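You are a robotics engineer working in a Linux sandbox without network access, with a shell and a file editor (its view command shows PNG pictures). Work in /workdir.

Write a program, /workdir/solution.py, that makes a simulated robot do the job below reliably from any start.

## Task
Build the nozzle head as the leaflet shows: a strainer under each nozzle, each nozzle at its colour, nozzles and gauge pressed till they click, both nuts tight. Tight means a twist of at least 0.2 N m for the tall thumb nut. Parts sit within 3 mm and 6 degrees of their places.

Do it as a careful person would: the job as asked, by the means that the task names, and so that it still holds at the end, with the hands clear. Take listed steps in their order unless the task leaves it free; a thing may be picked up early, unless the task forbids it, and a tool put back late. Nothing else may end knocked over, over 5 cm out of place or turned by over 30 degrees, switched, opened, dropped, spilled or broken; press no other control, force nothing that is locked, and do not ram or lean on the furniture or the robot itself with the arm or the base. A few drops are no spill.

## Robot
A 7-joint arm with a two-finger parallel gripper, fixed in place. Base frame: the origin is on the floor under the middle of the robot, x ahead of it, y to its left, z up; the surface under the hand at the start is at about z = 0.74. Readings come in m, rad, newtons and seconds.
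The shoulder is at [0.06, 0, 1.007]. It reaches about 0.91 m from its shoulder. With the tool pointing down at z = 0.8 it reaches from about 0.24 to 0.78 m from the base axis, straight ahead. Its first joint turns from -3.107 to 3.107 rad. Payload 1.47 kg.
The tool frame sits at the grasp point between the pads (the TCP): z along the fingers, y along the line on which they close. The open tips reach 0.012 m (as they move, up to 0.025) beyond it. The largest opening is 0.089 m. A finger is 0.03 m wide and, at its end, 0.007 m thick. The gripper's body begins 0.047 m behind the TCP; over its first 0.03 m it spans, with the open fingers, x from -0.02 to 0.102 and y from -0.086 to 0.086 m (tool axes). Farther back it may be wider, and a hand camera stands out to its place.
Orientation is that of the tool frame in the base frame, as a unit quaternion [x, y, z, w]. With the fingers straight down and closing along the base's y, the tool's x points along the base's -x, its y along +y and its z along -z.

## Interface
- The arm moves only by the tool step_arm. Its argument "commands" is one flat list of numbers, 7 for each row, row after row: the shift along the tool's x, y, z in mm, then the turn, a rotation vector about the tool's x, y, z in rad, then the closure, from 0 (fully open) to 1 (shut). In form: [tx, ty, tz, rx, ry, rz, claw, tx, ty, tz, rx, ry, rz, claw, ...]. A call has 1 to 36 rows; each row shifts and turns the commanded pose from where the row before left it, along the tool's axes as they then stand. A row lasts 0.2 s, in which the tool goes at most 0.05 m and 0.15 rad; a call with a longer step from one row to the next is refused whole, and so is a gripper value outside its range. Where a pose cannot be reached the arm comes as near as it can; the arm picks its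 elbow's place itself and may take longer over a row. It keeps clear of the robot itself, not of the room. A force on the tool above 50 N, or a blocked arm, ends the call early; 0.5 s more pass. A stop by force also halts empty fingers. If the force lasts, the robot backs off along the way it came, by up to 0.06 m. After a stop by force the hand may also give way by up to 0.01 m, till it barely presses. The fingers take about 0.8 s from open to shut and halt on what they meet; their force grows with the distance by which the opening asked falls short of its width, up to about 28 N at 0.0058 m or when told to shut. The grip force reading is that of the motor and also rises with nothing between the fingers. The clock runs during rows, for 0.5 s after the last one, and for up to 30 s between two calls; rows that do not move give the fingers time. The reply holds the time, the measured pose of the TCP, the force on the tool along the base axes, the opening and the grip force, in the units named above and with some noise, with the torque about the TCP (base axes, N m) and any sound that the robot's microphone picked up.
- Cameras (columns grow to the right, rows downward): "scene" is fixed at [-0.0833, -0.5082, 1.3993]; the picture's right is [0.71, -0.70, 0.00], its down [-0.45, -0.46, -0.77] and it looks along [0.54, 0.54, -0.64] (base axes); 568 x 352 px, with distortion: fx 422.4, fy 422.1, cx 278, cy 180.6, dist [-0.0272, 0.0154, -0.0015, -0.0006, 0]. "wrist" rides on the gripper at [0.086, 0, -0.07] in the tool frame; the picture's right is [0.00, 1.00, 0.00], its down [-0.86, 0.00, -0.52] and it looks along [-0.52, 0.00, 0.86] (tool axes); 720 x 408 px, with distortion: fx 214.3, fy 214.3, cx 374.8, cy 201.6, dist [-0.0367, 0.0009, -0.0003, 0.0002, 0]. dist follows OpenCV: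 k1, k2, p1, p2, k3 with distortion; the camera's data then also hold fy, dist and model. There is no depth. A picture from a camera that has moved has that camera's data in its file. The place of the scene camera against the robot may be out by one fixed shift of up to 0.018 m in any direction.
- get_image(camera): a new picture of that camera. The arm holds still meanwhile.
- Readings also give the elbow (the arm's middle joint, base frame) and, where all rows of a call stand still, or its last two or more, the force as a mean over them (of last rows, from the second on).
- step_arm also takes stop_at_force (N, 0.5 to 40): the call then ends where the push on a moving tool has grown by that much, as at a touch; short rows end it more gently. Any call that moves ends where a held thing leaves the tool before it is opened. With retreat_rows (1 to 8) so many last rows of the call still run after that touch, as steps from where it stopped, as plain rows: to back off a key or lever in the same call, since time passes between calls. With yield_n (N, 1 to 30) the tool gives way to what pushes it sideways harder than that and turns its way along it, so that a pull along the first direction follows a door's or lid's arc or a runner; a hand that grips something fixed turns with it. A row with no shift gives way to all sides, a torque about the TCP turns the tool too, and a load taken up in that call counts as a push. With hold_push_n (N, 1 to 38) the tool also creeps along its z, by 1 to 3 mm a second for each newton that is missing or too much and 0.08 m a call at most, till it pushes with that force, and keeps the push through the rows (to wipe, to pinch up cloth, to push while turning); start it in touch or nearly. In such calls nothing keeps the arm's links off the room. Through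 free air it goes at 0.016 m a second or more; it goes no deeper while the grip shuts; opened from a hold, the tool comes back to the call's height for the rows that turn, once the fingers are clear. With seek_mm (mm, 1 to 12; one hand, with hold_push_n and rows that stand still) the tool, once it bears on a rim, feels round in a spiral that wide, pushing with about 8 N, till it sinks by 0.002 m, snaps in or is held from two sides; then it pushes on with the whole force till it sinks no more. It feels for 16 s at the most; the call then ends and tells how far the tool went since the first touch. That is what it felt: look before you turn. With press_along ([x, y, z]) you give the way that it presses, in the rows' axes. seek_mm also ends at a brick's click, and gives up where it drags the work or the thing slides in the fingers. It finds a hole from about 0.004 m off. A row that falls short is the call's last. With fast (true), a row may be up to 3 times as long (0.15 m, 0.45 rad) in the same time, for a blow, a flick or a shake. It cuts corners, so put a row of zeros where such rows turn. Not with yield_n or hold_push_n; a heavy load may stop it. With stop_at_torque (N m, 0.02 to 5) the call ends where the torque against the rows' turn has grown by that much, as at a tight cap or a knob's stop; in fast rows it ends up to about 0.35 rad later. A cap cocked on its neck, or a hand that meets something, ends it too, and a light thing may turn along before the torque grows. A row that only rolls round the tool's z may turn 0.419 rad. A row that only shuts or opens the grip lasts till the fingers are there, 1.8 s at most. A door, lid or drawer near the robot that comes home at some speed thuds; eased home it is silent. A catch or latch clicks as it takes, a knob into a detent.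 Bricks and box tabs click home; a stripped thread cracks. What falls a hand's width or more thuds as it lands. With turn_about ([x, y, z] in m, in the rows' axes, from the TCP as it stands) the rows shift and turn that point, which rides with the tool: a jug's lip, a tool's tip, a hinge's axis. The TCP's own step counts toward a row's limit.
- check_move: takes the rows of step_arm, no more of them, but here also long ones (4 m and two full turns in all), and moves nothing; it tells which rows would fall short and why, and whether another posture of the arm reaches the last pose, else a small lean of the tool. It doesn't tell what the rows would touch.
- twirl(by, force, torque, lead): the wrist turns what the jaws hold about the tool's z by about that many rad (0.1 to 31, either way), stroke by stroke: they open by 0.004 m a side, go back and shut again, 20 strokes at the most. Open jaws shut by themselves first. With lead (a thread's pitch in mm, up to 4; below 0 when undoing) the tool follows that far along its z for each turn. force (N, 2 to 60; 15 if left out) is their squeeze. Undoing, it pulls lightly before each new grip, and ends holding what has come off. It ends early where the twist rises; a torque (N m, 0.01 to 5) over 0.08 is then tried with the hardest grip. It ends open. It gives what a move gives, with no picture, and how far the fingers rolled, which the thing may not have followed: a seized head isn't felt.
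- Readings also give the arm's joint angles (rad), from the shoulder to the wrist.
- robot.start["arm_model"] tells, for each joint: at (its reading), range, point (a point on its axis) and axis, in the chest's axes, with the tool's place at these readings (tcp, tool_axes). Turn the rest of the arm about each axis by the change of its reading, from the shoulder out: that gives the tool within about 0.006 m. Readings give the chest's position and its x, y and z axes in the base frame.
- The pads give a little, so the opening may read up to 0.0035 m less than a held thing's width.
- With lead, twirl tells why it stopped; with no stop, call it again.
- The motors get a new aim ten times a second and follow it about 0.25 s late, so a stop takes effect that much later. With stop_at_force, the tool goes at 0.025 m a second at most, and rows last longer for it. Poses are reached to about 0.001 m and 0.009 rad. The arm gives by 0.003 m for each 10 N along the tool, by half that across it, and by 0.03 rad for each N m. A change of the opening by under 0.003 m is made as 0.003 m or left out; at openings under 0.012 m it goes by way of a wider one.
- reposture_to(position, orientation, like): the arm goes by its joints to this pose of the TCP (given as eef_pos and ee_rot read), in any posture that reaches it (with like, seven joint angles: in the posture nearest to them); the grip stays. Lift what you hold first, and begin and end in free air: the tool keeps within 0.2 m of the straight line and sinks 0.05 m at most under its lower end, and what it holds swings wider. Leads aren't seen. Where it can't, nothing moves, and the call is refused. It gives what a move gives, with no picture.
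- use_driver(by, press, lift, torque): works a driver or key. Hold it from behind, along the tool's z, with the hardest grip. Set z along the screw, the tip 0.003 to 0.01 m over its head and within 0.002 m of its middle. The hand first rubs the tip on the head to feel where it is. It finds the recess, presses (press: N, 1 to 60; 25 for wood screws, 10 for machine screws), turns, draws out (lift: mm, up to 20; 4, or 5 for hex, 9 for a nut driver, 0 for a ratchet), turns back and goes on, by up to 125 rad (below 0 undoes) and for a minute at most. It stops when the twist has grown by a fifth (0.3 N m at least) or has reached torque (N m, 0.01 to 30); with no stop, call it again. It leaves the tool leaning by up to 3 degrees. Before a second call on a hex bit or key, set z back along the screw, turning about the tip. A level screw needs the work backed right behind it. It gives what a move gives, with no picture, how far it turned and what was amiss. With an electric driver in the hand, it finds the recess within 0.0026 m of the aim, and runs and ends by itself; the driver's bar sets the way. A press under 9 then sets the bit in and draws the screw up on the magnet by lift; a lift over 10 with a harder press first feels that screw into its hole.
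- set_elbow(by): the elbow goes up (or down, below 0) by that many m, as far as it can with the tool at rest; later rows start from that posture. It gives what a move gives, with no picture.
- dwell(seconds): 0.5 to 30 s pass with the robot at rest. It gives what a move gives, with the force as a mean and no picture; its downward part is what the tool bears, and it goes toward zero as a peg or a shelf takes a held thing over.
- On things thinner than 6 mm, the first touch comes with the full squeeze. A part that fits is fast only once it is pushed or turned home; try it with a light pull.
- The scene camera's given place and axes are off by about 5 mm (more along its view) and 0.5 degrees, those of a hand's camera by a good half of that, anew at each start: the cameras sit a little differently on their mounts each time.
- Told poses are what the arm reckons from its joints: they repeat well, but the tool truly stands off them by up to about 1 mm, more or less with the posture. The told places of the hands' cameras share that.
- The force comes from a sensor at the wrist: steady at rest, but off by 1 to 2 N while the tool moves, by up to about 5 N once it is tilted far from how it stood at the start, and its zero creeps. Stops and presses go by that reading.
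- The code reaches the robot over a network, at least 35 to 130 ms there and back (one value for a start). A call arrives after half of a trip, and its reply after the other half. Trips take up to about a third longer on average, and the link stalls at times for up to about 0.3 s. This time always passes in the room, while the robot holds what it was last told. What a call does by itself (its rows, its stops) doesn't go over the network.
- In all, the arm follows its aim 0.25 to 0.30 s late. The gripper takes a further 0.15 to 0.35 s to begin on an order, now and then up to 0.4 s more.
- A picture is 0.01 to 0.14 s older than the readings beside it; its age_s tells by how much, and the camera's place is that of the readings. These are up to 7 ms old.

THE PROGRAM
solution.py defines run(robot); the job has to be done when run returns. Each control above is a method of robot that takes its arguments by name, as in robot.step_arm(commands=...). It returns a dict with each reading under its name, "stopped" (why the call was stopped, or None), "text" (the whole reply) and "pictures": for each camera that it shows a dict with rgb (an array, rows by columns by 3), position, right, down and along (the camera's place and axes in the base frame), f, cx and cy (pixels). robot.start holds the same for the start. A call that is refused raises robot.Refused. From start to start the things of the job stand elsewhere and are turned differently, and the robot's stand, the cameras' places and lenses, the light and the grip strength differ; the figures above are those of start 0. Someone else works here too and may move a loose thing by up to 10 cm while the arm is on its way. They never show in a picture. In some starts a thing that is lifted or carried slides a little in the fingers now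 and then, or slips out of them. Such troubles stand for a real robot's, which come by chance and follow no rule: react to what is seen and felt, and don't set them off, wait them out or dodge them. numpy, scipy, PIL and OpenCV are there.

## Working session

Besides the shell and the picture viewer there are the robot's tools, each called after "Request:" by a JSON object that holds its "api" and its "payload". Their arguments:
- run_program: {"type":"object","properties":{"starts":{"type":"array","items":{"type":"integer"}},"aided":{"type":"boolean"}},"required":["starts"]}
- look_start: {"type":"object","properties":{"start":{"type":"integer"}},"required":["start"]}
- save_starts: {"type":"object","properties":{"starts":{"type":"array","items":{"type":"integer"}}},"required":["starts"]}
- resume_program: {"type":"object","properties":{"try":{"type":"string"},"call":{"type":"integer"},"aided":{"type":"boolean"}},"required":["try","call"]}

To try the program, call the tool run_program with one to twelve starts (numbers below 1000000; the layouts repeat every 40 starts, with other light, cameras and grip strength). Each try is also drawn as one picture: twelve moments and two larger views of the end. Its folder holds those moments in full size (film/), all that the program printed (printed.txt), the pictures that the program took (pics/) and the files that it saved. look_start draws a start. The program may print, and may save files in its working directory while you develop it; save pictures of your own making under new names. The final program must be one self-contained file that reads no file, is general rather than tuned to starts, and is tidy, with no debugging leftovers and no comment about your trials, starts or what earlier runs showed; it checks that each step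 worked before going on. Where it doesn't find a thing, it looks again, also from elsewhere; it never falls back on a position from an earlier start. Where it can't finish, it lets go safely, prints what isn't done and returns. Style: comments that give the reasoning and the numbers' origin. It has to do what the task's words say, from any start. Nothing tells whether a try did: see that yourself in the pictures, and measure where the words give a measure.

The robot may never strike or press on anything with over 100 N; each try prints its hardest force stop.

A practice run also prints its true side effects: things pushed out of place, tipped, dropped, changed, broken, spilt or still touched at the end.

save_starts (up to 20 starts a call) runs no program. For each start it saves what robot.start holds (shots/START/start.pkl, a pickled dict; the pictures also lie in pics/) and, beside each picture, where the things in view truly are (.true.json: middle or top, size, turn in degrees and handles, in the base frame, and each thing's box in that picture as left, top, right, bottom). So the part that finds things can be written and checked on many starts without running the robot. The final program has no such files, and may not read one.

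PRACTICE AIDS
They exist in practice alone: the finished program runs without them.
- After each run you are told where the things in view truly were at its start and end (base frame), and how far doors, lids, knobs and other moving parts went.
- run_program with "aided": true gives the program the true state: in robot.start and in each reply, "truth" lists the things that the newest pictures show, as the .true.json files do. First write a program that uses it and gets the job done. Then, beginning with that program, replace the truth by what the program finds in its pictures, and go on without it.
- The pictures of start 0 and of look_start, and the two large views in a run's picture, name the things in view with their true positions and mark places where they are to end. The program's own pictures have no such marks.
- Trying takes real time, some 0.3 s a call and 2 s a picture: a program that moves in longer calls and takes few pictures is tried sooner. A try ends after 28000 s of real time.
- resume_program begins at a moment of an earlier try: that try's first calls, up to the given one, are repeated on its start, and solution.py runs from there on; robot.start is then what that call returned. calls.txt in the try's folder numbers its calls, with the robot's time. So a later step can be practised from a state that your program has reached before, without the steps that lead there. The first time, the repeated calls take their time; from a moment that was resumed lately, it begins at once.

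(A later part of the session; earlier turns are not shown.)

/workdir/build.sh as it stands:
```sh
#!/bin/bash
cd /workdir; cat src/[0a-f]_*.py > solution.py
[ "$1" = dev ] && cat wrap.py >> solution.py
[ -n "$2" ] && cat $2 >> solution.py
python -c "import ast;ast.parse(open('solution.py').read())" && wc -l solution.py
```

Request:
{"api": "run_program", "payload": {"starts": [120,121,122,123,124,125,126,127,128,129,130,131], "aided": false}}

```text
start 120: the program ran to its end; ended at 1279 s after 566 calls; force stops 0; side effects: none; picture: runs/029_start120/film.png
truly, at the start (base frame, m): manifold bar middle [0.42, -0.01, 0.776], turned -14.0 degrees; thimble strainer middle [0.425, 0.373, 0.753], turned -113.0 degrees; thimble strainer middle [0.615, 0.36, 0.753], turned 51.0 degrees; thimble strainer middle [0.456, 0.175, 0.753], turned 3.0 degrees; thimble strainer middle [0.594, 0.171, 0.761], turned -66.0 degrees; keeper plate middle [0.563, -0.22, 0.756], turned -114.0 degrees; green nozzle middle [0.325, 0.359, 0.751], turned 93.0 degrees; red nozzle middle [0.336, 0.447, 0.751], turned 160.0 degrees; blue nozzle middle [0.382, 0.12, 0.751], turned 0.0 degrees; yellow nozzle middle [0.365, 0.264, 0.751], turned -140.0 degrees; tall thumb nut middle [0.365, -0.16, 0.753], turned -152.0 degrees; tall thumb nut middle [0.443, -0.157, 0.753], turned -121.0 degrees; test gauge middle [0.309, -0.301, 0.76], turned -141.0 degrees; gauge block middle [0.415, -0.31, 0.751], turned -90.0 degrees; keeper plate rest middle [0.563, -0.22, 0.746], turned -114.0 degrees
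truly, at the end (base frame, m): manifold bar middle [0.42, -0.01, 0.776], turned -14.0 degrees; keeper plate middle [0.404, -0.006, 0.792], turned -14.0 degrees; green nozzle middle [0.351, 0.007, 0.803], turned -135.0 degrees; red nozzle middle [0.386, -0.002, 0.803], turned 118.0 degrees; blue nozzle middle [0.421, -0.01, 0.803], turned 61.0 degrees; yellow nozzle middle [0.456, -0.019, 0.803], turned -129.0 degrees; tall thumb nut middle [0.495, -0.029, 0.809], turned -123.0 degrees; tall thumb nut middle [0.312, 0.016, 0.809], turned -123.0 degrees; test gauge middle [0.545, -0.041, 0.806], turned -155.0 degrees; keeper plate rest middle [0.563, -0.22, 0.746], turned -114.0 degrees; gauge block middle [0.415, -0.31, 0.751], turned -90.0 degrees; strainer block middle [0.568, 0.229, 0.748], turned -66.0 degrees; leaflet middle [0.782, 0.063, 0.873], turned -90.0 degrees
The nozzle head is built.

start 121: the program ran to its end; ended at 1344 s after 610 calls; force stops 0; side effects: none; picture: runs/029_start121/film.png
truly, at the start (base frame, m): manifold bar middle [0.353, 0.4, 0.776], turned 48.0 degrees; thimble strainer middle [0.267, 0.761, 0.753], turned -91.0 degrees; thimble strainer middle [0.166, 0.576, 0.753], turned -31.0 degrees; thimble strainer middle [0.33, 0.626, 0.753], turned -37.0 degrees; thimble strainer middle [0.351, 0.697, 0.753], turned -118.0 degrees; keeper plate middle [0.593, 0.303, 0.756], turned -58.0 degrees; green nozzle middle [0.155, 0.493, 0.751], turned -79.0 degrees; red nozzle middle [0.054, 0.658, 0.751], turned 67.0 degrees; blue nozzle middle [0.238, 0.559, 0.751], turned -105.0 degrees; yellow nozzle middle [0.075, 0.593, 0.761], turned -76.0 degrees; tall thumb nut middle [0.44, 0.219, 0.753],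 turned 0.0 degrees; tall thumb nut middle [0.465, 0.169, 0.753], turned -135.0 degrees; test gauge middle [0.548, 0.044, 0.76], turned 153.0 degrees
truly, at the end (base frame, m): manifold bar middle [0.355, 0.398, 0.776], turned 49.0 degrees; keeper plate middle [0.344, 0.386, 0.792], turned -132.0 degrees; green nozzle middle [0.308, 0.345, 0.803], turned -174.0 degrees; red nozzle middle [0.332, 0.372, 0.803], turned 143.0 degrees; blue nozzle middle [0.355, 0.399, 0.803], turned 120.0 degrees; yellow nozzle middle [0.379, 0.426, 0.803], turned 152.0 degrees; tall thumb nut middle [0.405, 0.456, 0.809], turned -49.0 degrees; tall thumb nut middle [0.282, 0.315, 0.809], turned -136.0 degrees; test gauge middle [0.44, 0.495, 0.806], turned -175.0 degrees; keeper plate rest middle [0.593, 0.303, 0.746], turned -58.0 degrees; gauge block middle [0.583, 0.145, 0.751], turned -45.0 degrees; leaflet middle [0.581, 0.554, 0.873], turned -47.0 degrees
Trying again: the bar and its labels do not show clearly.
The nozzle head is built.

start 122: the program ran to its end; ended at 1256 s after 536 calls; force stops 0; side effects: none; picture: runs/029_start122/film.png
truly, at the start (base frame, m): manifold bar middle [0.429, 0.136, 0.776], turned 24.0 degrees; thimble strainer middle [0.579, 0.467, 0.753], turned 165.0 degrees; thimble strainer middle [0.607, 0.362, 0.753], turned 145.0 degrees; thimble strainer middle [0.603, 0.308, 0.753], turned -18.0 degrees; thimble strainer middle [0.531, 0.289, 0.761], turned -83.0 degrees; keeper plate middle [0.575, -0.204, 0.756], turned -84.0 degrees; green nozzle middle [0.394, 0.341, 0.761], turned -82.0 degrees; red nozzle middle [0.498, 0.507, 0.751], turned 142.0 degrees; blue nozzle middle [0.45, 0.269, 0.761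], turned -81.0 degrees; yellow nozzle middle [0.42, 0.416, 0.761], turned -121.0 degrees; tall thumb nut middle [0.555, -0.024, 0.753], turned 30.0 degrees; tall thumb nut middle [0.399, -0.091, 0.753], turned 13.0 degrees; test gauge middle [0.336, -0.292, 0.76], turned 11.0 degrees; strainer block middle [0.523, 0.352, 0.748], turned -83.0 degrees
truly, at the end (base frame, m): manifold bar middle [0.416, 0.131, 0.776], turned 23.0 degrees; keeper plate middle [0.4, 0.123, 0.792], turned 24.0 degrees; green nozzle middle [0.351, 0.102, 0.803], turned -168.0 degrees; red nozzle middle [0.384, 0.117, 0.803], turned -87.0 degrees; blue nozzle middle [0.417, 0.131, 0.803], turned -13.0 degrees; yellow nozzle middle [0.45, 0.145, 0.803], turned 126.0 degrees; tall thumb nut middle [0.314, 0.086, 0.809], turned 8.0 degrees; tall thumb nut middle [0.487, 0.161, 0.809], turned -11.0 degrees; test gauge middle [0.534, 0.182, 0.806], turned 49.0 degrees; strainer block middle [0.523, 0.352, 0.748], turned -83.0 degrees; leaflet middle [0.779, 0.095, 0.873], turned -104.0 degrees
Trying again: the green nozzle has slipped.
The nozzle head is built.

start 123: the program ran to its end; ended at 1174 s after 531 calls; force stops 0; side effects: none; picture: runs/029_start123/film.png
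truly, at the start (base frame, m): manifold bar middle [0.412, 0.129, 0.776], turned 115.0 degrees; thimble strainer middle [0.589, 0.478, 0.753], turned 179.0 degrees; thimble strainer middle [0.629, 0.466, 0.753], turned -175.0 degrees; thimble strainer middle [0.535, 0.399, 0.761], turned -90.0 degrees; thimble strainer middle [0.549, 0.273, 0.753], turned -134.0 degrees; keeper plate middle [0.531, -0.164, 0.756], turned -91.0 degrees; green nozzle middle [0.387, 0.396, 0.751], turned 21.0 degrees; red nozzle middle [0.292, 0.427, 0.751], turned -135.0 degrees; blue nozzle middle [0.451, 0.381, 0.751], turned 59.0 degrees; yellow nozzle middle [0.467, 0.455, 0.751], turned 98.0 degrees; tall thumb nut middle [0.302, -0.068, 0.753], turned 23.0 degrees; tall thumb nut middle [0.537, -0.019, 0.753], turned -94.0 degrees; test gauge middle [0.315, -0.16, 0.76], turned -76.0 degrees; gauge block middle [0.415, -0.21, 0.751], turned -90.0 degrees; keeper plate rest middle [0.531, -0.164, 0.746], turned -91.0 degrees; leaflet middle [0.692, 0.136, 0.873], turned -92.0 degrees
truly, at the end (base frame, m): manifold bar middle [0.411, 0.129, 0.776], turned 115.0 degrees; keeper plate middle [0.419, 0.113, 0.792], turned -65.0 degrees; green nozzle middle [0.441, 0.065, 0.803], turned -151.0 degrees; red nozzle middle [0.426, 0.097, 0.803], turned 49.0 degrees; blue nozzle middle [0.411, 0.13, 0.803], turned 37.0 degrees; yellow nozzle middle [0.395, 0.162, 0.803], turned 58.0 degrees; tall thumb nut middle [0.458, 0.028, 0.809], turned -29.0 degrees; tall thumb nut middle [0.378, 0.198, 0.809], turned -100.0 degrees; test gauge middle [0.356, 0.245, 0.806], turned -50.0 degrees; strainer block middle [0.535, 0.42, 0.748], turned -90.0 degrees; leaflet middle [0.692, 0.136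, 0.873], turned -92.0 degrees
The nozzle head is built.

start 124: the program ran to its end; ended at 1350 s after 614 calls; force stops 0; side effects: none; picture: runs/029_start124/film.png
truly, at the start (base frame, m): manifold bar middle [0.33, 0.329, 0.776], turned -50.0 degrees; thimble strainer middle [0.16, 0.748, 0.753], turned 90.0 degrees; thimble strainer middle [0.343, 0.798, 0.753], turned 66.0 degrees; thimble strainer middle [0.378, 0.554, 0.753], turned 19.0 degrees; thimble strainer middle [0.386, 0.503, 0.753], turned -49.0 degrees; keeper plate middle [0.714, 0.258, 0.756], turned -44.0 degrees; green nozzle middle [0.21, 0.535, 0.751], turned 68.0 degrees; red nozzle middle [0.083, 0.57, 0.751], turned 89.0 degrees; blue nozzle middle [0.483, 0.519, 0.751], turned -35.0 degrees; yellow nozzle middle [0.175, 0.585, 0.751], turned -50.0 degrees; tall thumb nut middle [0.528, 0.268, 0.753], turned 55.0 degrees; tall thumb nut middle [0.447, 0.163, 0.753], turned 88.0 degrees; test gauge middle [0.627, 0.088, 0.76], turned 118.0 degrees; strainer block middle [0.294, 0.675, 0.748], turned -45.0 degrees
truly, at the end (base frame, m): manifold bar middle [0.33, 0.329, 0.776], turned -50.0 degrees; keeper plate middle [0.319, 0.343, 0.792], turned -50.0 degrees; green nozzle middle [0.285, 0.384, 0.803], turned 25.0 degrees; red nozzle middle [0.308, 0.356, 0.803], turned -73.0 degrees; blue nozzle middle [0.331, 0.328, 0.803], turned 23.0 degrees; yellow nozzle middle [0.354, 0.301, 0.803], turned 56.0 degrees; tall thumb nut middle [0.379, 0.27, 0.809], turned 58.0 degrees; tall thumb nut middle [0.259, 0.415, 0.809], turned 153.0 degrees; test gauge middle [0.412, 0.23, 0.806], turned 98.0 degrees; gauge block middle [0.654, 0.145, 0.751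], turned -45.0 degrees; keeper plate rest middle [0.714, 0.258, 0.746], turned -44.0 degrees
Trying again: the red nozzle has slipped.
Trying again: the thumb nut has slipped.
The nozzle head is built.

start 125: the program ran to its end; ended at 1431 s after 685 calls; force stops 0; side effects: none; picture: runs/029_start125/film.png
truly, at the start (base frame, m): manifold bar middle [0.438, 0.165, 0.776], turned -174.0 degrees; thimble strainer middle [0.596, 0.531, 0.753], turned 178.0 degrees; thimble strainer middle [0.371, 0.404, 0.753], turned -77.0 degrees; thimble strainer middle [0.624, 0.383, 0.753], turned -2.0 degrees; thimble strainer middle [0.382, 0.245, 0.753], turned -41.0 degrees; keeper plate middle [0.536, -0.195, 0.756], turned -113.0 degrees; green nozzle middle [0.455, 0.295, 0.751], turned 119.0 degrees; red nozzle middle [0.383, 0.588, 0.751], turned 27.0 degrees; blue nozzle middle [0.377, 0.334, 0.751], turned 75.0 degrees; yellow nozzle middle [0.293, 0.477, 0.751], turned -76.0 degrees; tall thumb nut middle [0.32, 0.027, 0.753], turned -142.0 degrees; tall thumb nut middle [0.41, -0.109, 0.753], turned -88.0 degrees; test gauge middle [0.422, -0.041, 0.76], turned 159.0 degrees
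truly, at the end (base frame, m): manifold bar middle [0.438, 0.164, 0.776], turned -174.0 degrees; keeper plate middle [0.456, 0.167, 0.792], turned 6.0 degrees; green nozzle middle [0.509, 0.171, 0.803], turned -69.0 degrees; red nozzle middle [0.473, 0.168, 0.803], turned -126.0 degrees; blue nozzle middle [0.437, 0.164, 0.803], turned -133.0 degrees; yellow nozzle middle [0.402, 0.161, 0.803], turned 131.0 degrees; tall thumb nut middle [0.549, 0.175, 0.809], turned -155.0 degrees; tall thumb nut middle [0.362, 0.157, 0.809], turned -129.0 degrees; test gauge middle [0.31, 0.152, 0.806], turned -72.0 degrees; strainer block middle [0.535, 0.42, 0.748], turned -90.0 degrees; leaflet middle [0.763, 0.146, 0.873], turned -95.0 degrees
Trying again: the green nozzle has slipped.
Trying again: the gauge has slipped.
The nozzle head is built.

start 126: the program ran to its end; ended at 1224 s after 551 calls; force stops 0; side effects: none; picture: runs/029_start126/film.png
truly, at the start (base frame, m): manifold bar middle [0.379, 0.401, 0.776], turned -139.0 degrees; thimble strainer middle [0.23, 0.769, 0.753], turned -53.0 degrees; thimble strainer middle [0.243, 0.665, 0.761], turned -45.0 degrees; thimble strainer middle [0.35, 0.58, 0.753], turned -46.0 degrees; thimble strainer middle [0.339, 0.53, 0.753], turned 68.0 degrees; keeper plate middle [0.72, 0.285, 0.756], turned -57.0 degrees; green nozzle middle [0.206, 0.557, 0.751], turned -8.0 degrees; red nozzle middle [0.16, 0.739, 0.751], turned 9.0 degrees; blue nozzle middle [0.271, 0.515, 0.751], turned -44.0 degrees; yellow nozzle middle [0.188, 0.479, 0.751], turned -155.0 degrees; tall thumb nut middle [0.499, 0.401, 0.753], turned -87.0 degrees; tall thumb nut middle [0.518, 0.201, 0.753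], turned 118.0 degrees; test gauge middle [0.575, 0.049, 0.76], turned 45.0 degrees; strainer block middle [0.258, 0.65, 0.748], turned -45.0 degrees
truly, at the end (base frame, m): manifold bar middle [0.379, 0.401, 0.776], turned -139.0 degrees; keeper plate middle [0.392, 0.413, 0.792], turned -139.0 degrees; green nozzle middle [0.433, 0.448, 0.803], turned 150.0 degrees; red nozzle middle [0.405, 0.424, 0.803], turned 160.0 degrees; blue nozzle middle [0.378, 0.4, 0.803], turned -47.0 degrees; yellow nozzle middle [0.351, 0.377, 0.803], turned 175.0 degrees; tall thumb nut middle [0.463, 0.474, 0.809], turned -123.0 degrees; tall thumb nut middle [0.321, 0.35, 0.809], turned 156.0 degrees; test gauge middle [0.282, 0.316, 0.806], turned 177.0 degrees; strainer block middle [0.258, 0.65, 0.748], turned -45.0 degrees; leaflet middle [0.562, 0.603, 0.873], turned -46.0 degrees
The nozzle head is built.

start 127: the program ran to its end; ended at 2189 s after 985 calls; force stops 0; side effects: none; picture: runs/029_start127/film.png
truly, at the start (base frame, m): manifold bar middle [0.463, 0.138, 0.776], turned -137.0 degrees; thimble strainer middle [0.708, 0.498, 0.753], turned -176.0 degrees; thimble strainer middle [0.727, 0.452, 0.753], turned 168.0 degrees; thimble strainer middle [0.519, 0.304, 0.753], turned -171.0 degrees; thimble strainer middle [0.49, 0.3, 0.753], turned -19.0 degrees; keeper plate middle [0.691, -0.147, 0.756], turned -62.0 degrees; green nozzle middle [0.454, 0.37, 0.751], turned 68.0 degrees; red nozzle middle [0.408, 0.532, 0.751], turned -98.0 degrees; blue nozzle middle [0.372, 0.307, 0.761], turned -100.0 degrees; yellow nozzle middle [0.432, 0.469, 0.751], turned -115.0 degrees; tall thumb nut middle [0.556, -0.059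, 0.753], turned 126.0 degrees; tall thumb nut middle [0.494, -0.145, 0.753], turned 124.0 degrees; test gauge middle [0.369, -0.288, 0.76], turned 108.0 degrees; strainer block middle [0.585, 0.42, 0.748], turned -90.0 degrees; leaflet middle [0.754, 0.2, 0.873], turned -88.0 degrees
truly, at the end (base frame, m): manifold bar middle [0.461, 0.136, 0.776], turned -138.0 degrees; keeper plate middle [0.474, 0.147, 0.792], turned 42.0 degrees; green nozzle middle [0.514, 0.184, 0.803], turned -2.0 degrees; red nozzle middle [0.487, 0.16, 0.803], turned 157.0 degrees; blue nozzle middle [0.46, 0.136, 0.803], turned -163.0 degrees; yellow nozzle middle [0.433, 0.111, 0.803], turned -151.0 degrees; tall thumb nut middle [0.404, 0.085, 0.809], turned 115.0 degrees; tall thumb nut middle [0.543, 0.211, 0.809], turned 145.0 degrees; test gauge middle [0.365, 0.05, 0.806], turned 165.0 degrees; gauge block middle [0.465, -0.21, 0.751], turned -90.0 degrees; leaflet middle [0.755, 0.199, 0.873], turned -89.0 degrees; keeper plate rest middle [0.691, -0.147, 0.746], turned -62.0 degrees
Trying again: the green nozzle has slipped.
Trying again: the keeper plate has slipped.
Trying again: the keeper plate is no longer where it was.
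Trying again: the keeper plate cannot be reached.
The nozzle head is built.

start 128: the program ran to its end; ended at 1227 s after 570 calls; force stops 0; side effects: none; picture: runs/029_start128/film.png
truly, at the start (base frame, m): manifold bar middle [0.444, 0.208, 0.776], turned 157.0 degrees; thimble strainer middle [0.621, 0.544, 0.753], turned 156.0 degrees; thimble strainer middle [0.467, 0.374, 0.753], turned -70.0 degrees; thimble strainer middle [0.48, 0.336, 0.753], turned 77.0 degrees; thimble strainer middle [0.611, 0.368, 0.753], turned 89.0 degrees; keeper plate middle [0.506, -0.131, 0.756], turned -82.0 degrees; green nozzle middle [0.407, 0.365, 0.751], turned -135.0 degrees; red nozzle middle [0.386, 0.49, 0.751], turned 109.0 degrees; blue nozzle middle [0.34, 0.343, 0.751], turned 34.0 degrees; yellow nozzle middle [0.342, 0.396, 0.751], turned 175.0 degrees; tall thumb nut middle [0.536, 0.024, 0.753], turned 88.0 degrees; tall thumb nut middle [0.414, 0.02, 0.753], turned 75.0 degrees; test gauge middle [0.329, -0.065, 0.76], turned -146.0 degrees
truly, at the end (base frame, m): manifold bar middle [0.443, 0.208, 0.776], turned 157.0 degrees; keeper plate middle [0.458, 0.202, 0.792], turned -23.0 degrees; green nozzle middle [0.508, 0.181, 0.803], turned 51.0 degrees; red nozzle middle [0.475, 0.195, 0.803], turned -171.0 degrees; blue nozzle middle [0.442, 0.209, 0.803], turned 72.0 degrees; yellow nozzle middle [0.409, 0.223, 0.803], turned 25.0 degrees; tall thumb nut middle [0.545, 0.165, 0.809], turned 139.0 degrees; tall thumb nut middle [0.372, 0.238, 0.809], turned 101.0 degrees; test gauge middle [0.324, 0.259, 0.806], turned -140.0 degrees; strainer block middle [0.535, 0.42, 0.748], turned -90.0 degrees
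Trying again: the thumb nut is no longer where it was.
The nozzle head is built.

start 129: the program ran to its end; ended at 1122 s after 518 calls; force stops 0; side effects: none; picture: runs/029_start129/film.png
truly, at the start (base frame, m): manifold bar middle [0.382, 0.057, 0.776], turned -27.0 degrees; thimble strainer middle [0.567, 0.397, 0.753], turned 144.0 degrees; thimble strainer middle [0.434, 0.231, 0.753], turned 173.0 degrees; thimble strainer middle [0.636, 0.29, 0.753], turned 68.0 degrees; thimble strainer middle [0.539, 0.189, 0.753], turned 100.0 degrees; keeper plate middle [0.521, -0.258, 0.756], turned -88.0 degrees; green nozzle middle [0.414, 0.287, 0.751], turned -63.0 degrees; red nozzle middle [0.391, 0.402, 0.751], turned -64.0 degrees; blue nozzle middle [0.366, 0.201, 0.751], turned -71.0 degrees; yellow nozzle middle [0.301, 0.268, 0.761], turned -54.0 degrees; tall thumb nut middle [0.453, -0.164, 0.753], turned 101.0 degrees; tall thumb nut middle [0.331, -0.222, 0.753], turned -88.0 degrees; test gauge middle [0.25, -0.325, 0.76], turned -97.0 degrees; strainer block middle [0.485, 0.32, 0.748], turned -90.0 degrees
truly, at the end (base frame, m): manifold bar middle [0.377, 0.052, 0.776], turned -28.0 degrees; keeper plate middle [0.362, 0.061, 0.792], turned -29.0 degrees; green nozzle middle [0.315, 0.086, 0.803], turned 133.0 degrees; red nozzle middle [0.347, 0.069, 0.803], turned -123.0 degrees; blue nozzle middle [0.378, 0.052, 0.803], turned -82.0 degrees; yellow nozzle middle [0.41, 0.034, 0.803], turned -8.0 degrees; tall thumb nut middle [0.28, 0.105, 0.809], turned 102.0 degrees; tall thumb nut middle [0.445, 0.016, 0.809], turned -19.0 degrees; test gauge middle [0.491, -0.009, 0.806], turned 14.0 degrees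; leaflet middle [0.681, 0.035, 0.873], turned -86.0 degrees; keeper plate rest middle [0.521, -0.258, 0.746], turned -88.0 degrees; gauge block middle [0.365, -0.31, 0.751], turned -90.0 degrees; strainer block middle [0.485, 0.32, 0.748], turned -90.0 degrees
The nozzle head is built.

start 130: the program ran to its end; ended at 1399 s after 596 calls; force stops 0; side effects: none; picture: runs/029_start130/film.png
truly, at the start (base frame, m): manifold bar middle [0.411, 0.504, 0.776], turned 138.0 degrees; thimble strainer middle [0.266, 0.753, 0.753], turned -114.0 degrees; thimble strainer middle [0.243, 0.786, 0.753], turned 67.0 degrees; thimble strainer middle [0.233, 0.656, 0.761], turned -42.0 degrees; thimble strainer middle [0.264, 0.628, 0.761], turned -42.0 degrees; keeper plate middle [0.662, 0.251, 0.756], turned -62.0 degrees; green nozzle middle [0.181, 0.598, 0.751], turned -43.0 degrees; red nozzle middle [0.072, 0.695, 0.751], turned 75.0 degrees; blue nozzle middle [0.234, 0.502, 0.751], turned 104.0 degrees; yellow nozzle middle [0.082, 0.516, 0.751], turned -104.0 degrees; tall thumb nut middle [0.394, 0.263, 0.753], turned 162.0 degrees; tall thumb nut middle [0.447, 0.129, 0.753], turned 56.0 degrees; test gauge middle [0.535, 0.221, 0.76], turned -135.0 degrees; strainer block middle [0.218, 0.67, 0.748], turned -42.0 degrees
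truly, at the end (base frame, m): manifold bar middle [0.41, 0.504, 0.776], turned 137.0 degrees; keeper plate middle [0.424, 0.493, 0.792], turned -43.0 degrees; green nozzle middle [0.463, 0.456, 0.803], turned -117.0 degrees; red nozzle middle [0.436, 0.481, 0.803], turned 70.0 degrees; blue nozzle middle [0.41, 0.505, 0.803], turned 62.0 degrees; yellow nozzle middle [0.383, 0.529, 0.803], turned -128.0 degrees; tall thumb nut middle [0.354, 0.556, 0.809], turned 132.0 degrees; tall thumb nut middle [0.492, 0.429, 0.809], turned 129.0 degrees; test gauge middle [0.315, 0.592, 0.806], turned -133.0 degrees; strainer block middle [0.218, 0.67, 0.748], turned -42.0 degrees
The nozzle head is built.

start 131: the program ran to its end; ended at 1295 s after 605 calls; force stops 0; side effects: none; picture: runs/029_start131/film.png
truly, at the start (base frame, m): manifold bar middle [0.465, 0.068, 0.776], turned 17.0 degrees; thimble strainer middle [0.427, 0.37, 0.753], turned -67.0 degrees; thimble strainer middle [0.588, 0.43, 0.753], turned 32.0 degrees; thimble strainer middle [0.523, 0.209, 0.753], turned 37.0 degrees; thimble strainer middle [0.576, 0.285, 0.753], turned 172.0 degrees; keeper plate middle [0.516, -0.147, 0.756], turned -109.0 degrees; green nozzle middle [0.48, 0.281, 0.751], turned 53.0 degrees; red nozzle middle [0.371, 0.515, 0.751], turned 18.0 degrees; blue nozzle middle [0.433, 0.192, 0.751], turned -65.0 degrees; yellow nozzle middle [0.378, 0.407, 0.751], turned 127.0 degrees; tall thumb nut middle [0.41, -0.101, 0.753], turned -97.0 degrees; tall thumb nut middle [0.288, -0.052, 0.753], turned 145.0 degrees; test gauge middle [0.309, -0.24, 0.76], turned 102.0 degrees; strainer block middle [0.535, 0.37, 0.748], turned -90.0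 degrees
truly, at the end (base frame, m): manifold bar middle [0.465, 0.068, 0.776], turned 17.0 degrees; keeper plate middle [0.449, 0.063, 0.792], turned -163.0 degrees; green nozzle middle [0.397, 0.047, 0.803], turned 99.0 degrees; red nozzle middle [0.432, 0.057, 0.803], turned 85.0 degrees; blue nozzle middle [0.466, 0.068, 0.803], turned 95.0 degrees; yellow nozzle middle [0.501, 0.078, 0.803], turned -118.0 degrees; tall thumb nut middle [0.359, 0.035, 0.809], turned -111.0 degrees; tall thumb nut middle [0.539, 0.09, 0.809], turned 177.0 degrees; test gauge middle [0.589, 0.105, 0.806], turned 133.0 degrees; keeper plate rest middle [0.516, -0.147, 0.746], turned -109.0 degrees; leaflet middle [0.781, 0.104, 0.873], turned -90.0 degrees; strainer block middle [0.536, 0.371, 0.748], turned -90.0 degrees; gauge block middle [0.415, -0.26, 0.751], turned -90.0 degrees
Trying again: something is in the way to the green nozzle.
The nozzle head is built.
```

View /workdir/runs/029_start127/film.png

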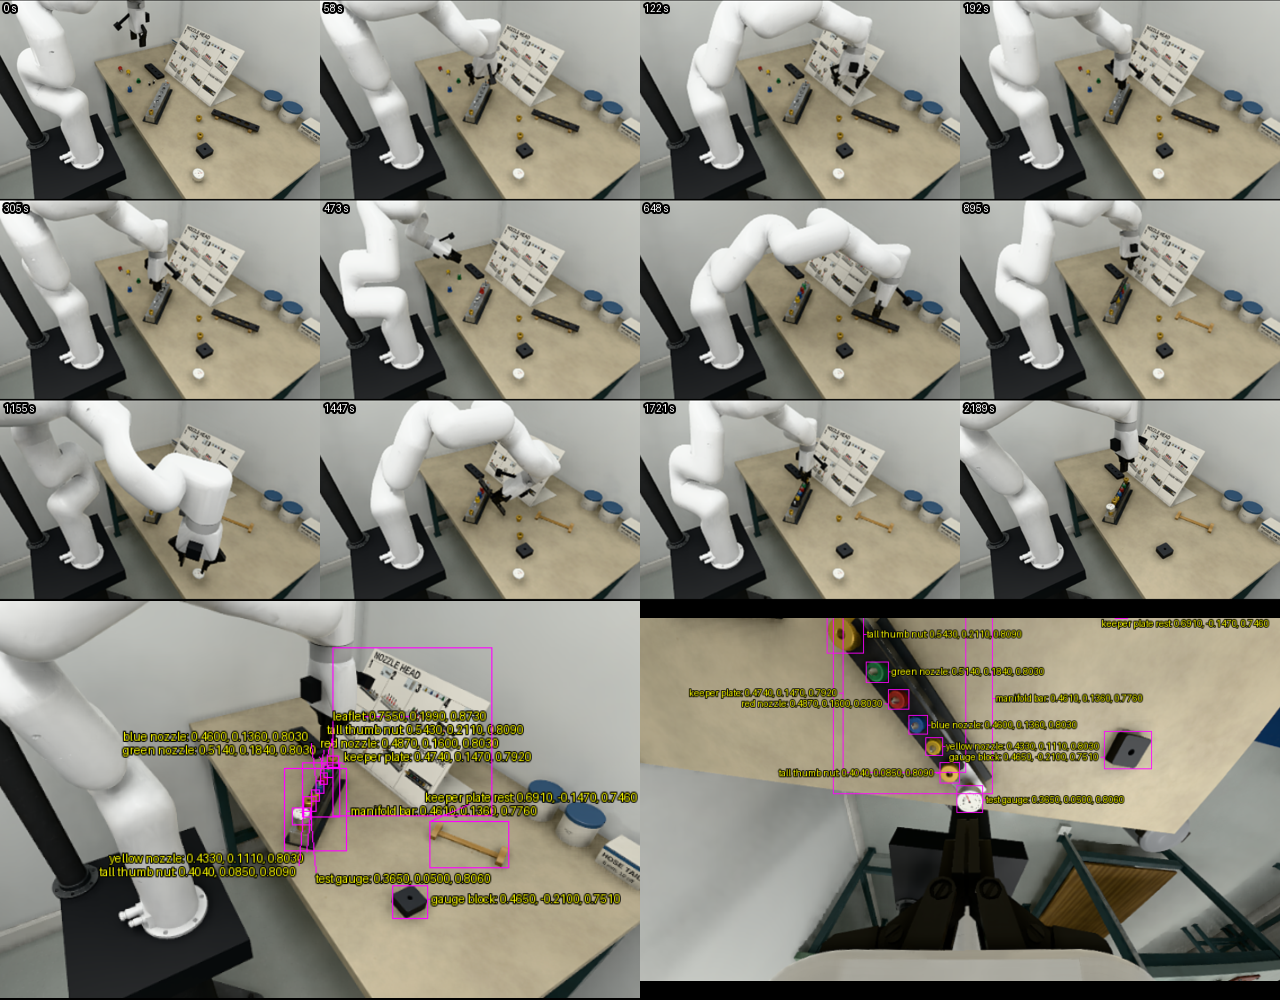

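```bash
cd /workdir; ls runs/029_start127 runs/029_start127/film; ls runs/029_start127/pics | wc -l; head -30 runs/029_start127/calls.txt; cat runs/029_start127/printed.txt; df -h /workdir | tail -1
```

```text
runs/029_start127:
calls.txt
film
film.png
pics
printed.txt
solution.py

runs/029_start127/film:
00_0s.png
01_58s.png
02_122s.png
03_192s.png
04_305s.png
05_473s.png
06_648s.png
07_895s.png
08_1155s.png
09_1447s.png
10_1721s.png
11_2189s.png
454
1 2.3 s reposture_to
2 4.6 s reposture_to
3 6.9 s reposture_to
4 7.9 s dwell
5 8.0 s get_image
6 9.9 s reposture_to
7 10.9 s dwell
8 11.0 s get_image
9 12.2 s reposture_to
10 13.3 s dwell
11 13.3 s get_image
12 14.4 s reposture_to
13 15.5 s dwell
14 15.6 s get_image
15 17.5 s reposture_to
16 18.6 s dwell
17 18.6 s get_image
18 20.5 s reposture_to
19 21.6 s dwell
20 21.6 s get_image
21 22.8 s reposture_to
22 23.9 s dwell
23 23.9 s get_image
24 25.2 s reposture_to
25 26.3 s dwell
26 26.3 s get_image
27 27.4 s reposture_to
28 28.5 s dwell
29 28.6 s get_image
30 30.5 s reposture_to
Trying again: the green nozzle has slipped.
Trying again: the keeper plate has slipped.
Trying again: the keeper plate is no longer where it was.
Trying again: the keeper plate cannot be reached.
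The nozzle head is built.
/dev/vda        252G   11G   71G  14% /
```

```bash
cd /workdir; ls runs/029_start127/pics | tail -6; cat runs/029_start127/pics/$(ls runs/029_start127/pics | grep json | tail -1); cat > t96.py <<'E'
import sys,glob,json,cv2,numpy as np,re
run=sys.argv[1]
ims=[]
for d in sorted(glob.glob(f'runs/{run}_start*')):
    f=cv2.imread(d+'/film.png')
    im=cv2.resize(f[618:980,640:1280],None,fx=.66,fy=.66,interpolation=cv2.INTER_AREA)
    p=sorted(glob.glob(d+'/pics/*wrist.png'))[-1]
    im=cv2.resize(cv2.imread(p)[:300,120:600],(420,262),interpolation=cv2.INTER_AREA)
    cv2.putText(im,d[-3:],(4,18),0,.7,(0,0,255),2); ims.append(im)
while len(ims)%3: ims.append(np.zeros_like(ims[0]))
cv2.imwrite('o.png',np.vstack([np.hstack(ims[i:i+3]) for i in range(0,len(ims),3)]))
E
python t96.py 029
```

```text
980_wrist.json
980_wrist.png
983_wrist.json
983_wrist.png
987_wrist.json
987_wrist.png
{"position": [0.3225, 0.1534, 0.941], "right": [0.6407, 0.7678, 0.0016], "down": [0.5316, -0.4452, 0.7206], "along": [0.554, -0.4609, -0.6934], "f": 214.3, "cx": 374.8, "cy": 201.6, "fy": 214.3, "dist": [-0.0367, 0.0009, -0.0003, 0.0002, 0], "model": "radial", "age_s": 0.101}
```

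View /workdir/o.png

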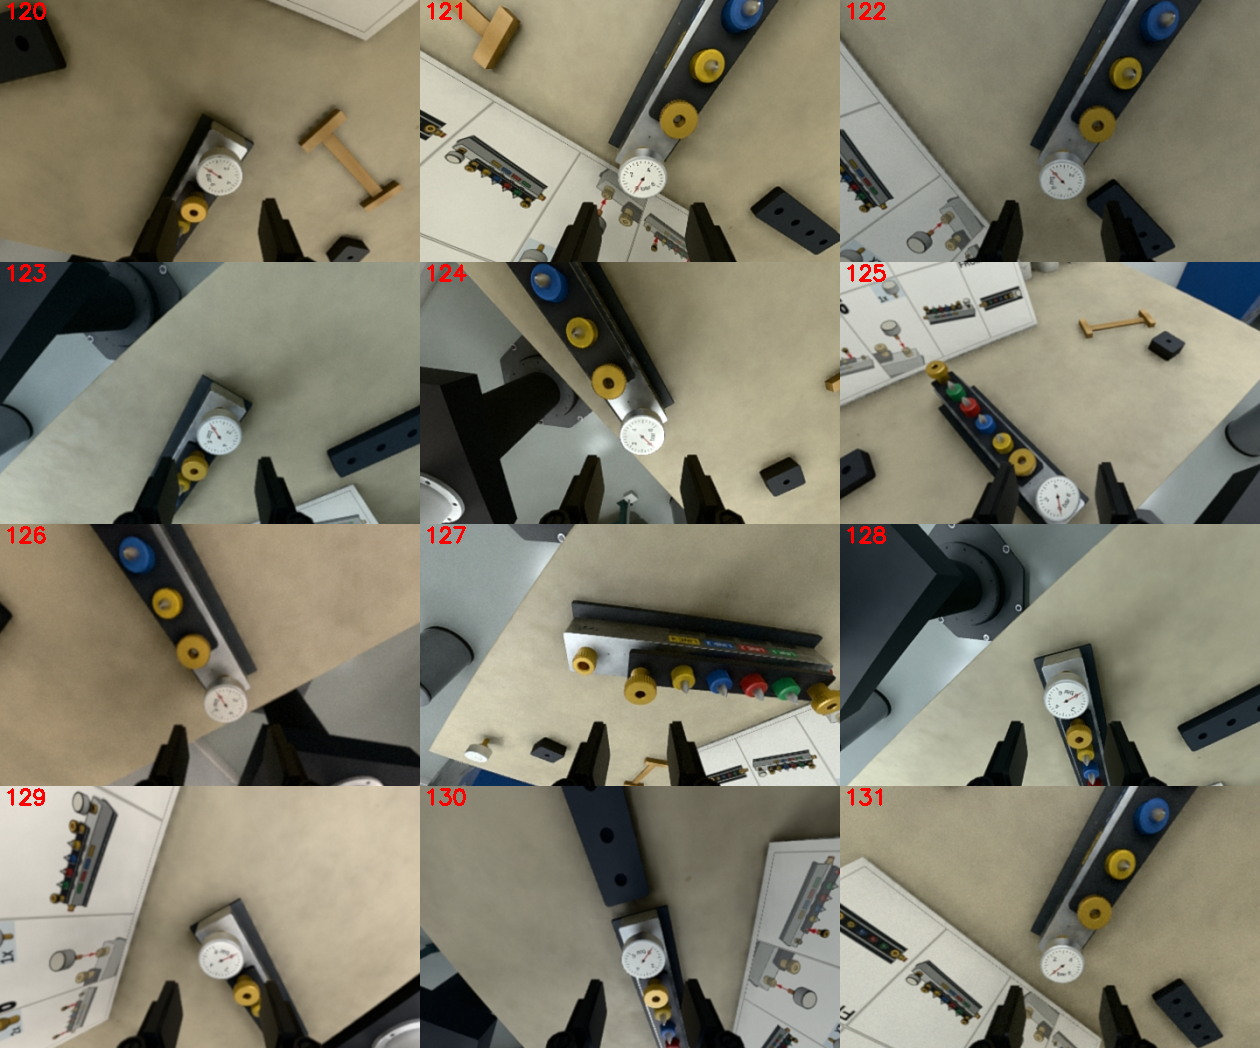

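```bash
cd /workdir; cp solution.py solution_v6.py; ./build.sh dev; cat wrap.py
```

```text
2036 solution.py

# ---- dev wrapper ----
import pickle as _pk, time as _tm, traceback as _tb
_LOG=[]; _REC=[]; _ST={'n':0,'t':0.0,'truth':[], 'job':None}
def _log(*a):
    _LOG.append(f"[{_ST['n']:3d} {_ST['t']:5.0f}s] "+' '.join(str(x) for x in a))
class _Proxy:
    def __init__(s,r):
        s.r=r; s.start=r.start; s.Refused=r.Refused; _REC.append(('start',{},s.strip(r.start)))
    def strip(s,rep):
        rep=dict(rep); 
        if rep.get('pictures'): rep['pictures']={k:{**v,'rgb':cv2.imencode('.png',v['rgb'])[1]} for k,v in rep['pictures'].items() if k=='wrist'}
        return rep
    def __getattr__(s,name):
        def f(**kw):
            try: rep=getattr(s.r,name)(**kw)
            except s.Refused as e:
                _REC.append((name,kw,str(e))); _log('REFUSED',name,e); raise
            _ST['n']+=1; _ST['t']=rep.get('t',_ST['t'])
            if name=='get_image': _ST['truth']=rep.get('truth',[])
            _REC.append((name,kw,s.strip(rep) if name=='get_image' else {k:v for k,v in rep.items() if k!='pictures'}))
            h=re.findall(r'heard:.*',rep['text'])
            if name=='twirl' or rep.get('stopped') or h or 'hold_push_n' in kw:
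                _log('   ',name,{k:v for k,v in kw.items() if k in('stop_at_force','hold_push_n','seek_mm')},'|',re.sub(r'stopped in |the force on the tool changed by as much as was asked|; the commanded pose.*','',str(rep.get('stopped')))[:110],h,'z %.1f gap %.1f F'%(rep['eef_pos'][2]*1000-740,rep['finger_gap']*1000),np.round(rep['force'],0), *([rep.get('fingers rolled'),rep.get('strokes'),'j7 %.1f'%rep['joint angles'][6]] if name=='twirl' else []))
            return rep
        return f
def _err(thing,pose):
    m=carry(pose,thing.shape.middle[None])[0]; key={'bar':'manifold bar'}.get(thing.name,thing.name)
    c=[t for t in _ST['truth'] if key in t['name'] and 'block' not in t['name'] and 'rest' not in t['name']]
    s='at %s tilt %.0f'%(m.round(0),np.degrees(np.arccos(np.clip(pose[2,2],-1,1))))
    if not c: return s
    t=min(c,key=lambda t:length(from_base(t['centre'])-m))
    return s+' err %s ttilt %s'%((m-from_base(t['centre'])).round(1),t['tilt'])+('' if thing.is_round and is_upright(pose) else ' dyaw %.1f'%np.degrees(wrap(heading(pose[:3,1])-np.pi/2-deg(t['yaw']))))
def _lean(P): return int(round(np.degrees(np.arctan2(-P[2,0],-P[2,2]))))
def _spy(owner,name,after=None,before=None):
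    g=globals(); f=getattr(owner,name) if owner else g[name]
    def w(*a,**k):
        if before: before(*a,**k)
        r=f(*a,**k)
        if after: after(r,*a,**k)
        return r
    setattr(owner,name,w) if owner else g.__setitem__(name,w)
_Q={'q':0}
_spy(World,'sightings',before=lambda *a,**k:_Q.update(q=1),after=lambda r,w,t,*a,**k:(_Q.update(q=0),_log('sightings',t.name,[(round(float(s),2),*carry(p,t.shape.middle[None])[0].round().astype(int).tolist()) for s,p in r[:7]])))
_spy(None,'recognise',after=lambda r,t,*a:_Q['q'] or _log('recognise',t.name,'f%d'%a[0][2,3],'%.2f'%r[0],_err(t,r[1])))
_spy(None,'seat_score',before=lambda *a:_Q.update(q=1),after=lambda *a:_Q.update(q=0))
_spy(None,'follow',after=lambda r,t,p,v:_Q['q'] or _log('  follow',t.name,'%.2f'%r[0],'moved',(carry(r[1],t.shape.middle[None])-carry(p,t.shape.middle[None]))[0].round(1),_err(t,r[1])))
_spy(None,'read_labels',after=lambda r,*a:_log('labels',r))
_spy(None,'calibrate',after=lambda r,p,v:_log('calib %.2f'%r[0],place(v[0].camera.mount).round(1),'moved',(place(r[1])-place(p[0])).round(0)))
_spy(Planner,'lifting',after=lambda r,*a:_log('  lift',r.round(0)))
_spy(Job,'tighten',before=lambda j,p:_log('  tighten'))
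for _n in ('plan_fitting','plan_staging'):
    _spy(Planner,_n,after=lambda r,*a,_n=_n:_log(_n,'%.1f'%r[0],r[1] and (_lean(r[1].pick),_lean(r[1].goal@r[1].grip))))
_spy(Job,'fit',before=lambda j,p:_log('=====',p.name,p.seat[0,3]))
_spy(Job,'recover',before=lambda j:_log('recover'))
_spy(Job,'work_in',before=lambda j,p,above,**k:_log('  touch above %.1f'%above()),after=lambda r,j,p,above,**k:_log('  after seek above %.1f'%above()))
_spy(Job,'height_on_seat',after=lambda r,j,p:(_log('height_on_seat',p.name,p.seat[0,3],r,_SS),_SS.clear()))
_spy(Job,'shove',before=lambda j,p,*a:_log('SHOVE',p.name))
_spy(Planner,'plan_pinch',after=lambda r,*a:_log('PINCH %.1f'%r[0],r[1] and (round(r[1].width),_lean(r[1].pick))))
_SS=[]
_spy(None,'seat_score',after=lambda r,*a:_SS.append(round(float(r),2)))
_spy(Job,'regrasp',before=lambda j,p,h:_log('REGRASP',p.name,h))
_spy(World,'refresh',before=lambda *a:_log('  refresh'))
_spy(Job,'let_go',before=lambda j,*a,**k:_log('  let go'))
_print=print
def print(*a): _log('!!!',*a); _print(*a)
_run=run
def run(robot):
    t0=_tm.time(); c0=_tm.process_time()
    try: _run(_Proxy(robot))
    except Exception: _log(_tb.format_exc()); _print(_tb.format_exc()[-600:])
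    finally:
        _print('calls',_ST['n'],'sim %.0f real %.0f cpu %.0f'%(_ST['t'],_tm.time()-t0,_tm.process_time()-c0))
        open('log.txt','w').write('\n'.join(_LOG)+'\n'); _pk.dump(_REC,open('rec.pkl','wb'))
```

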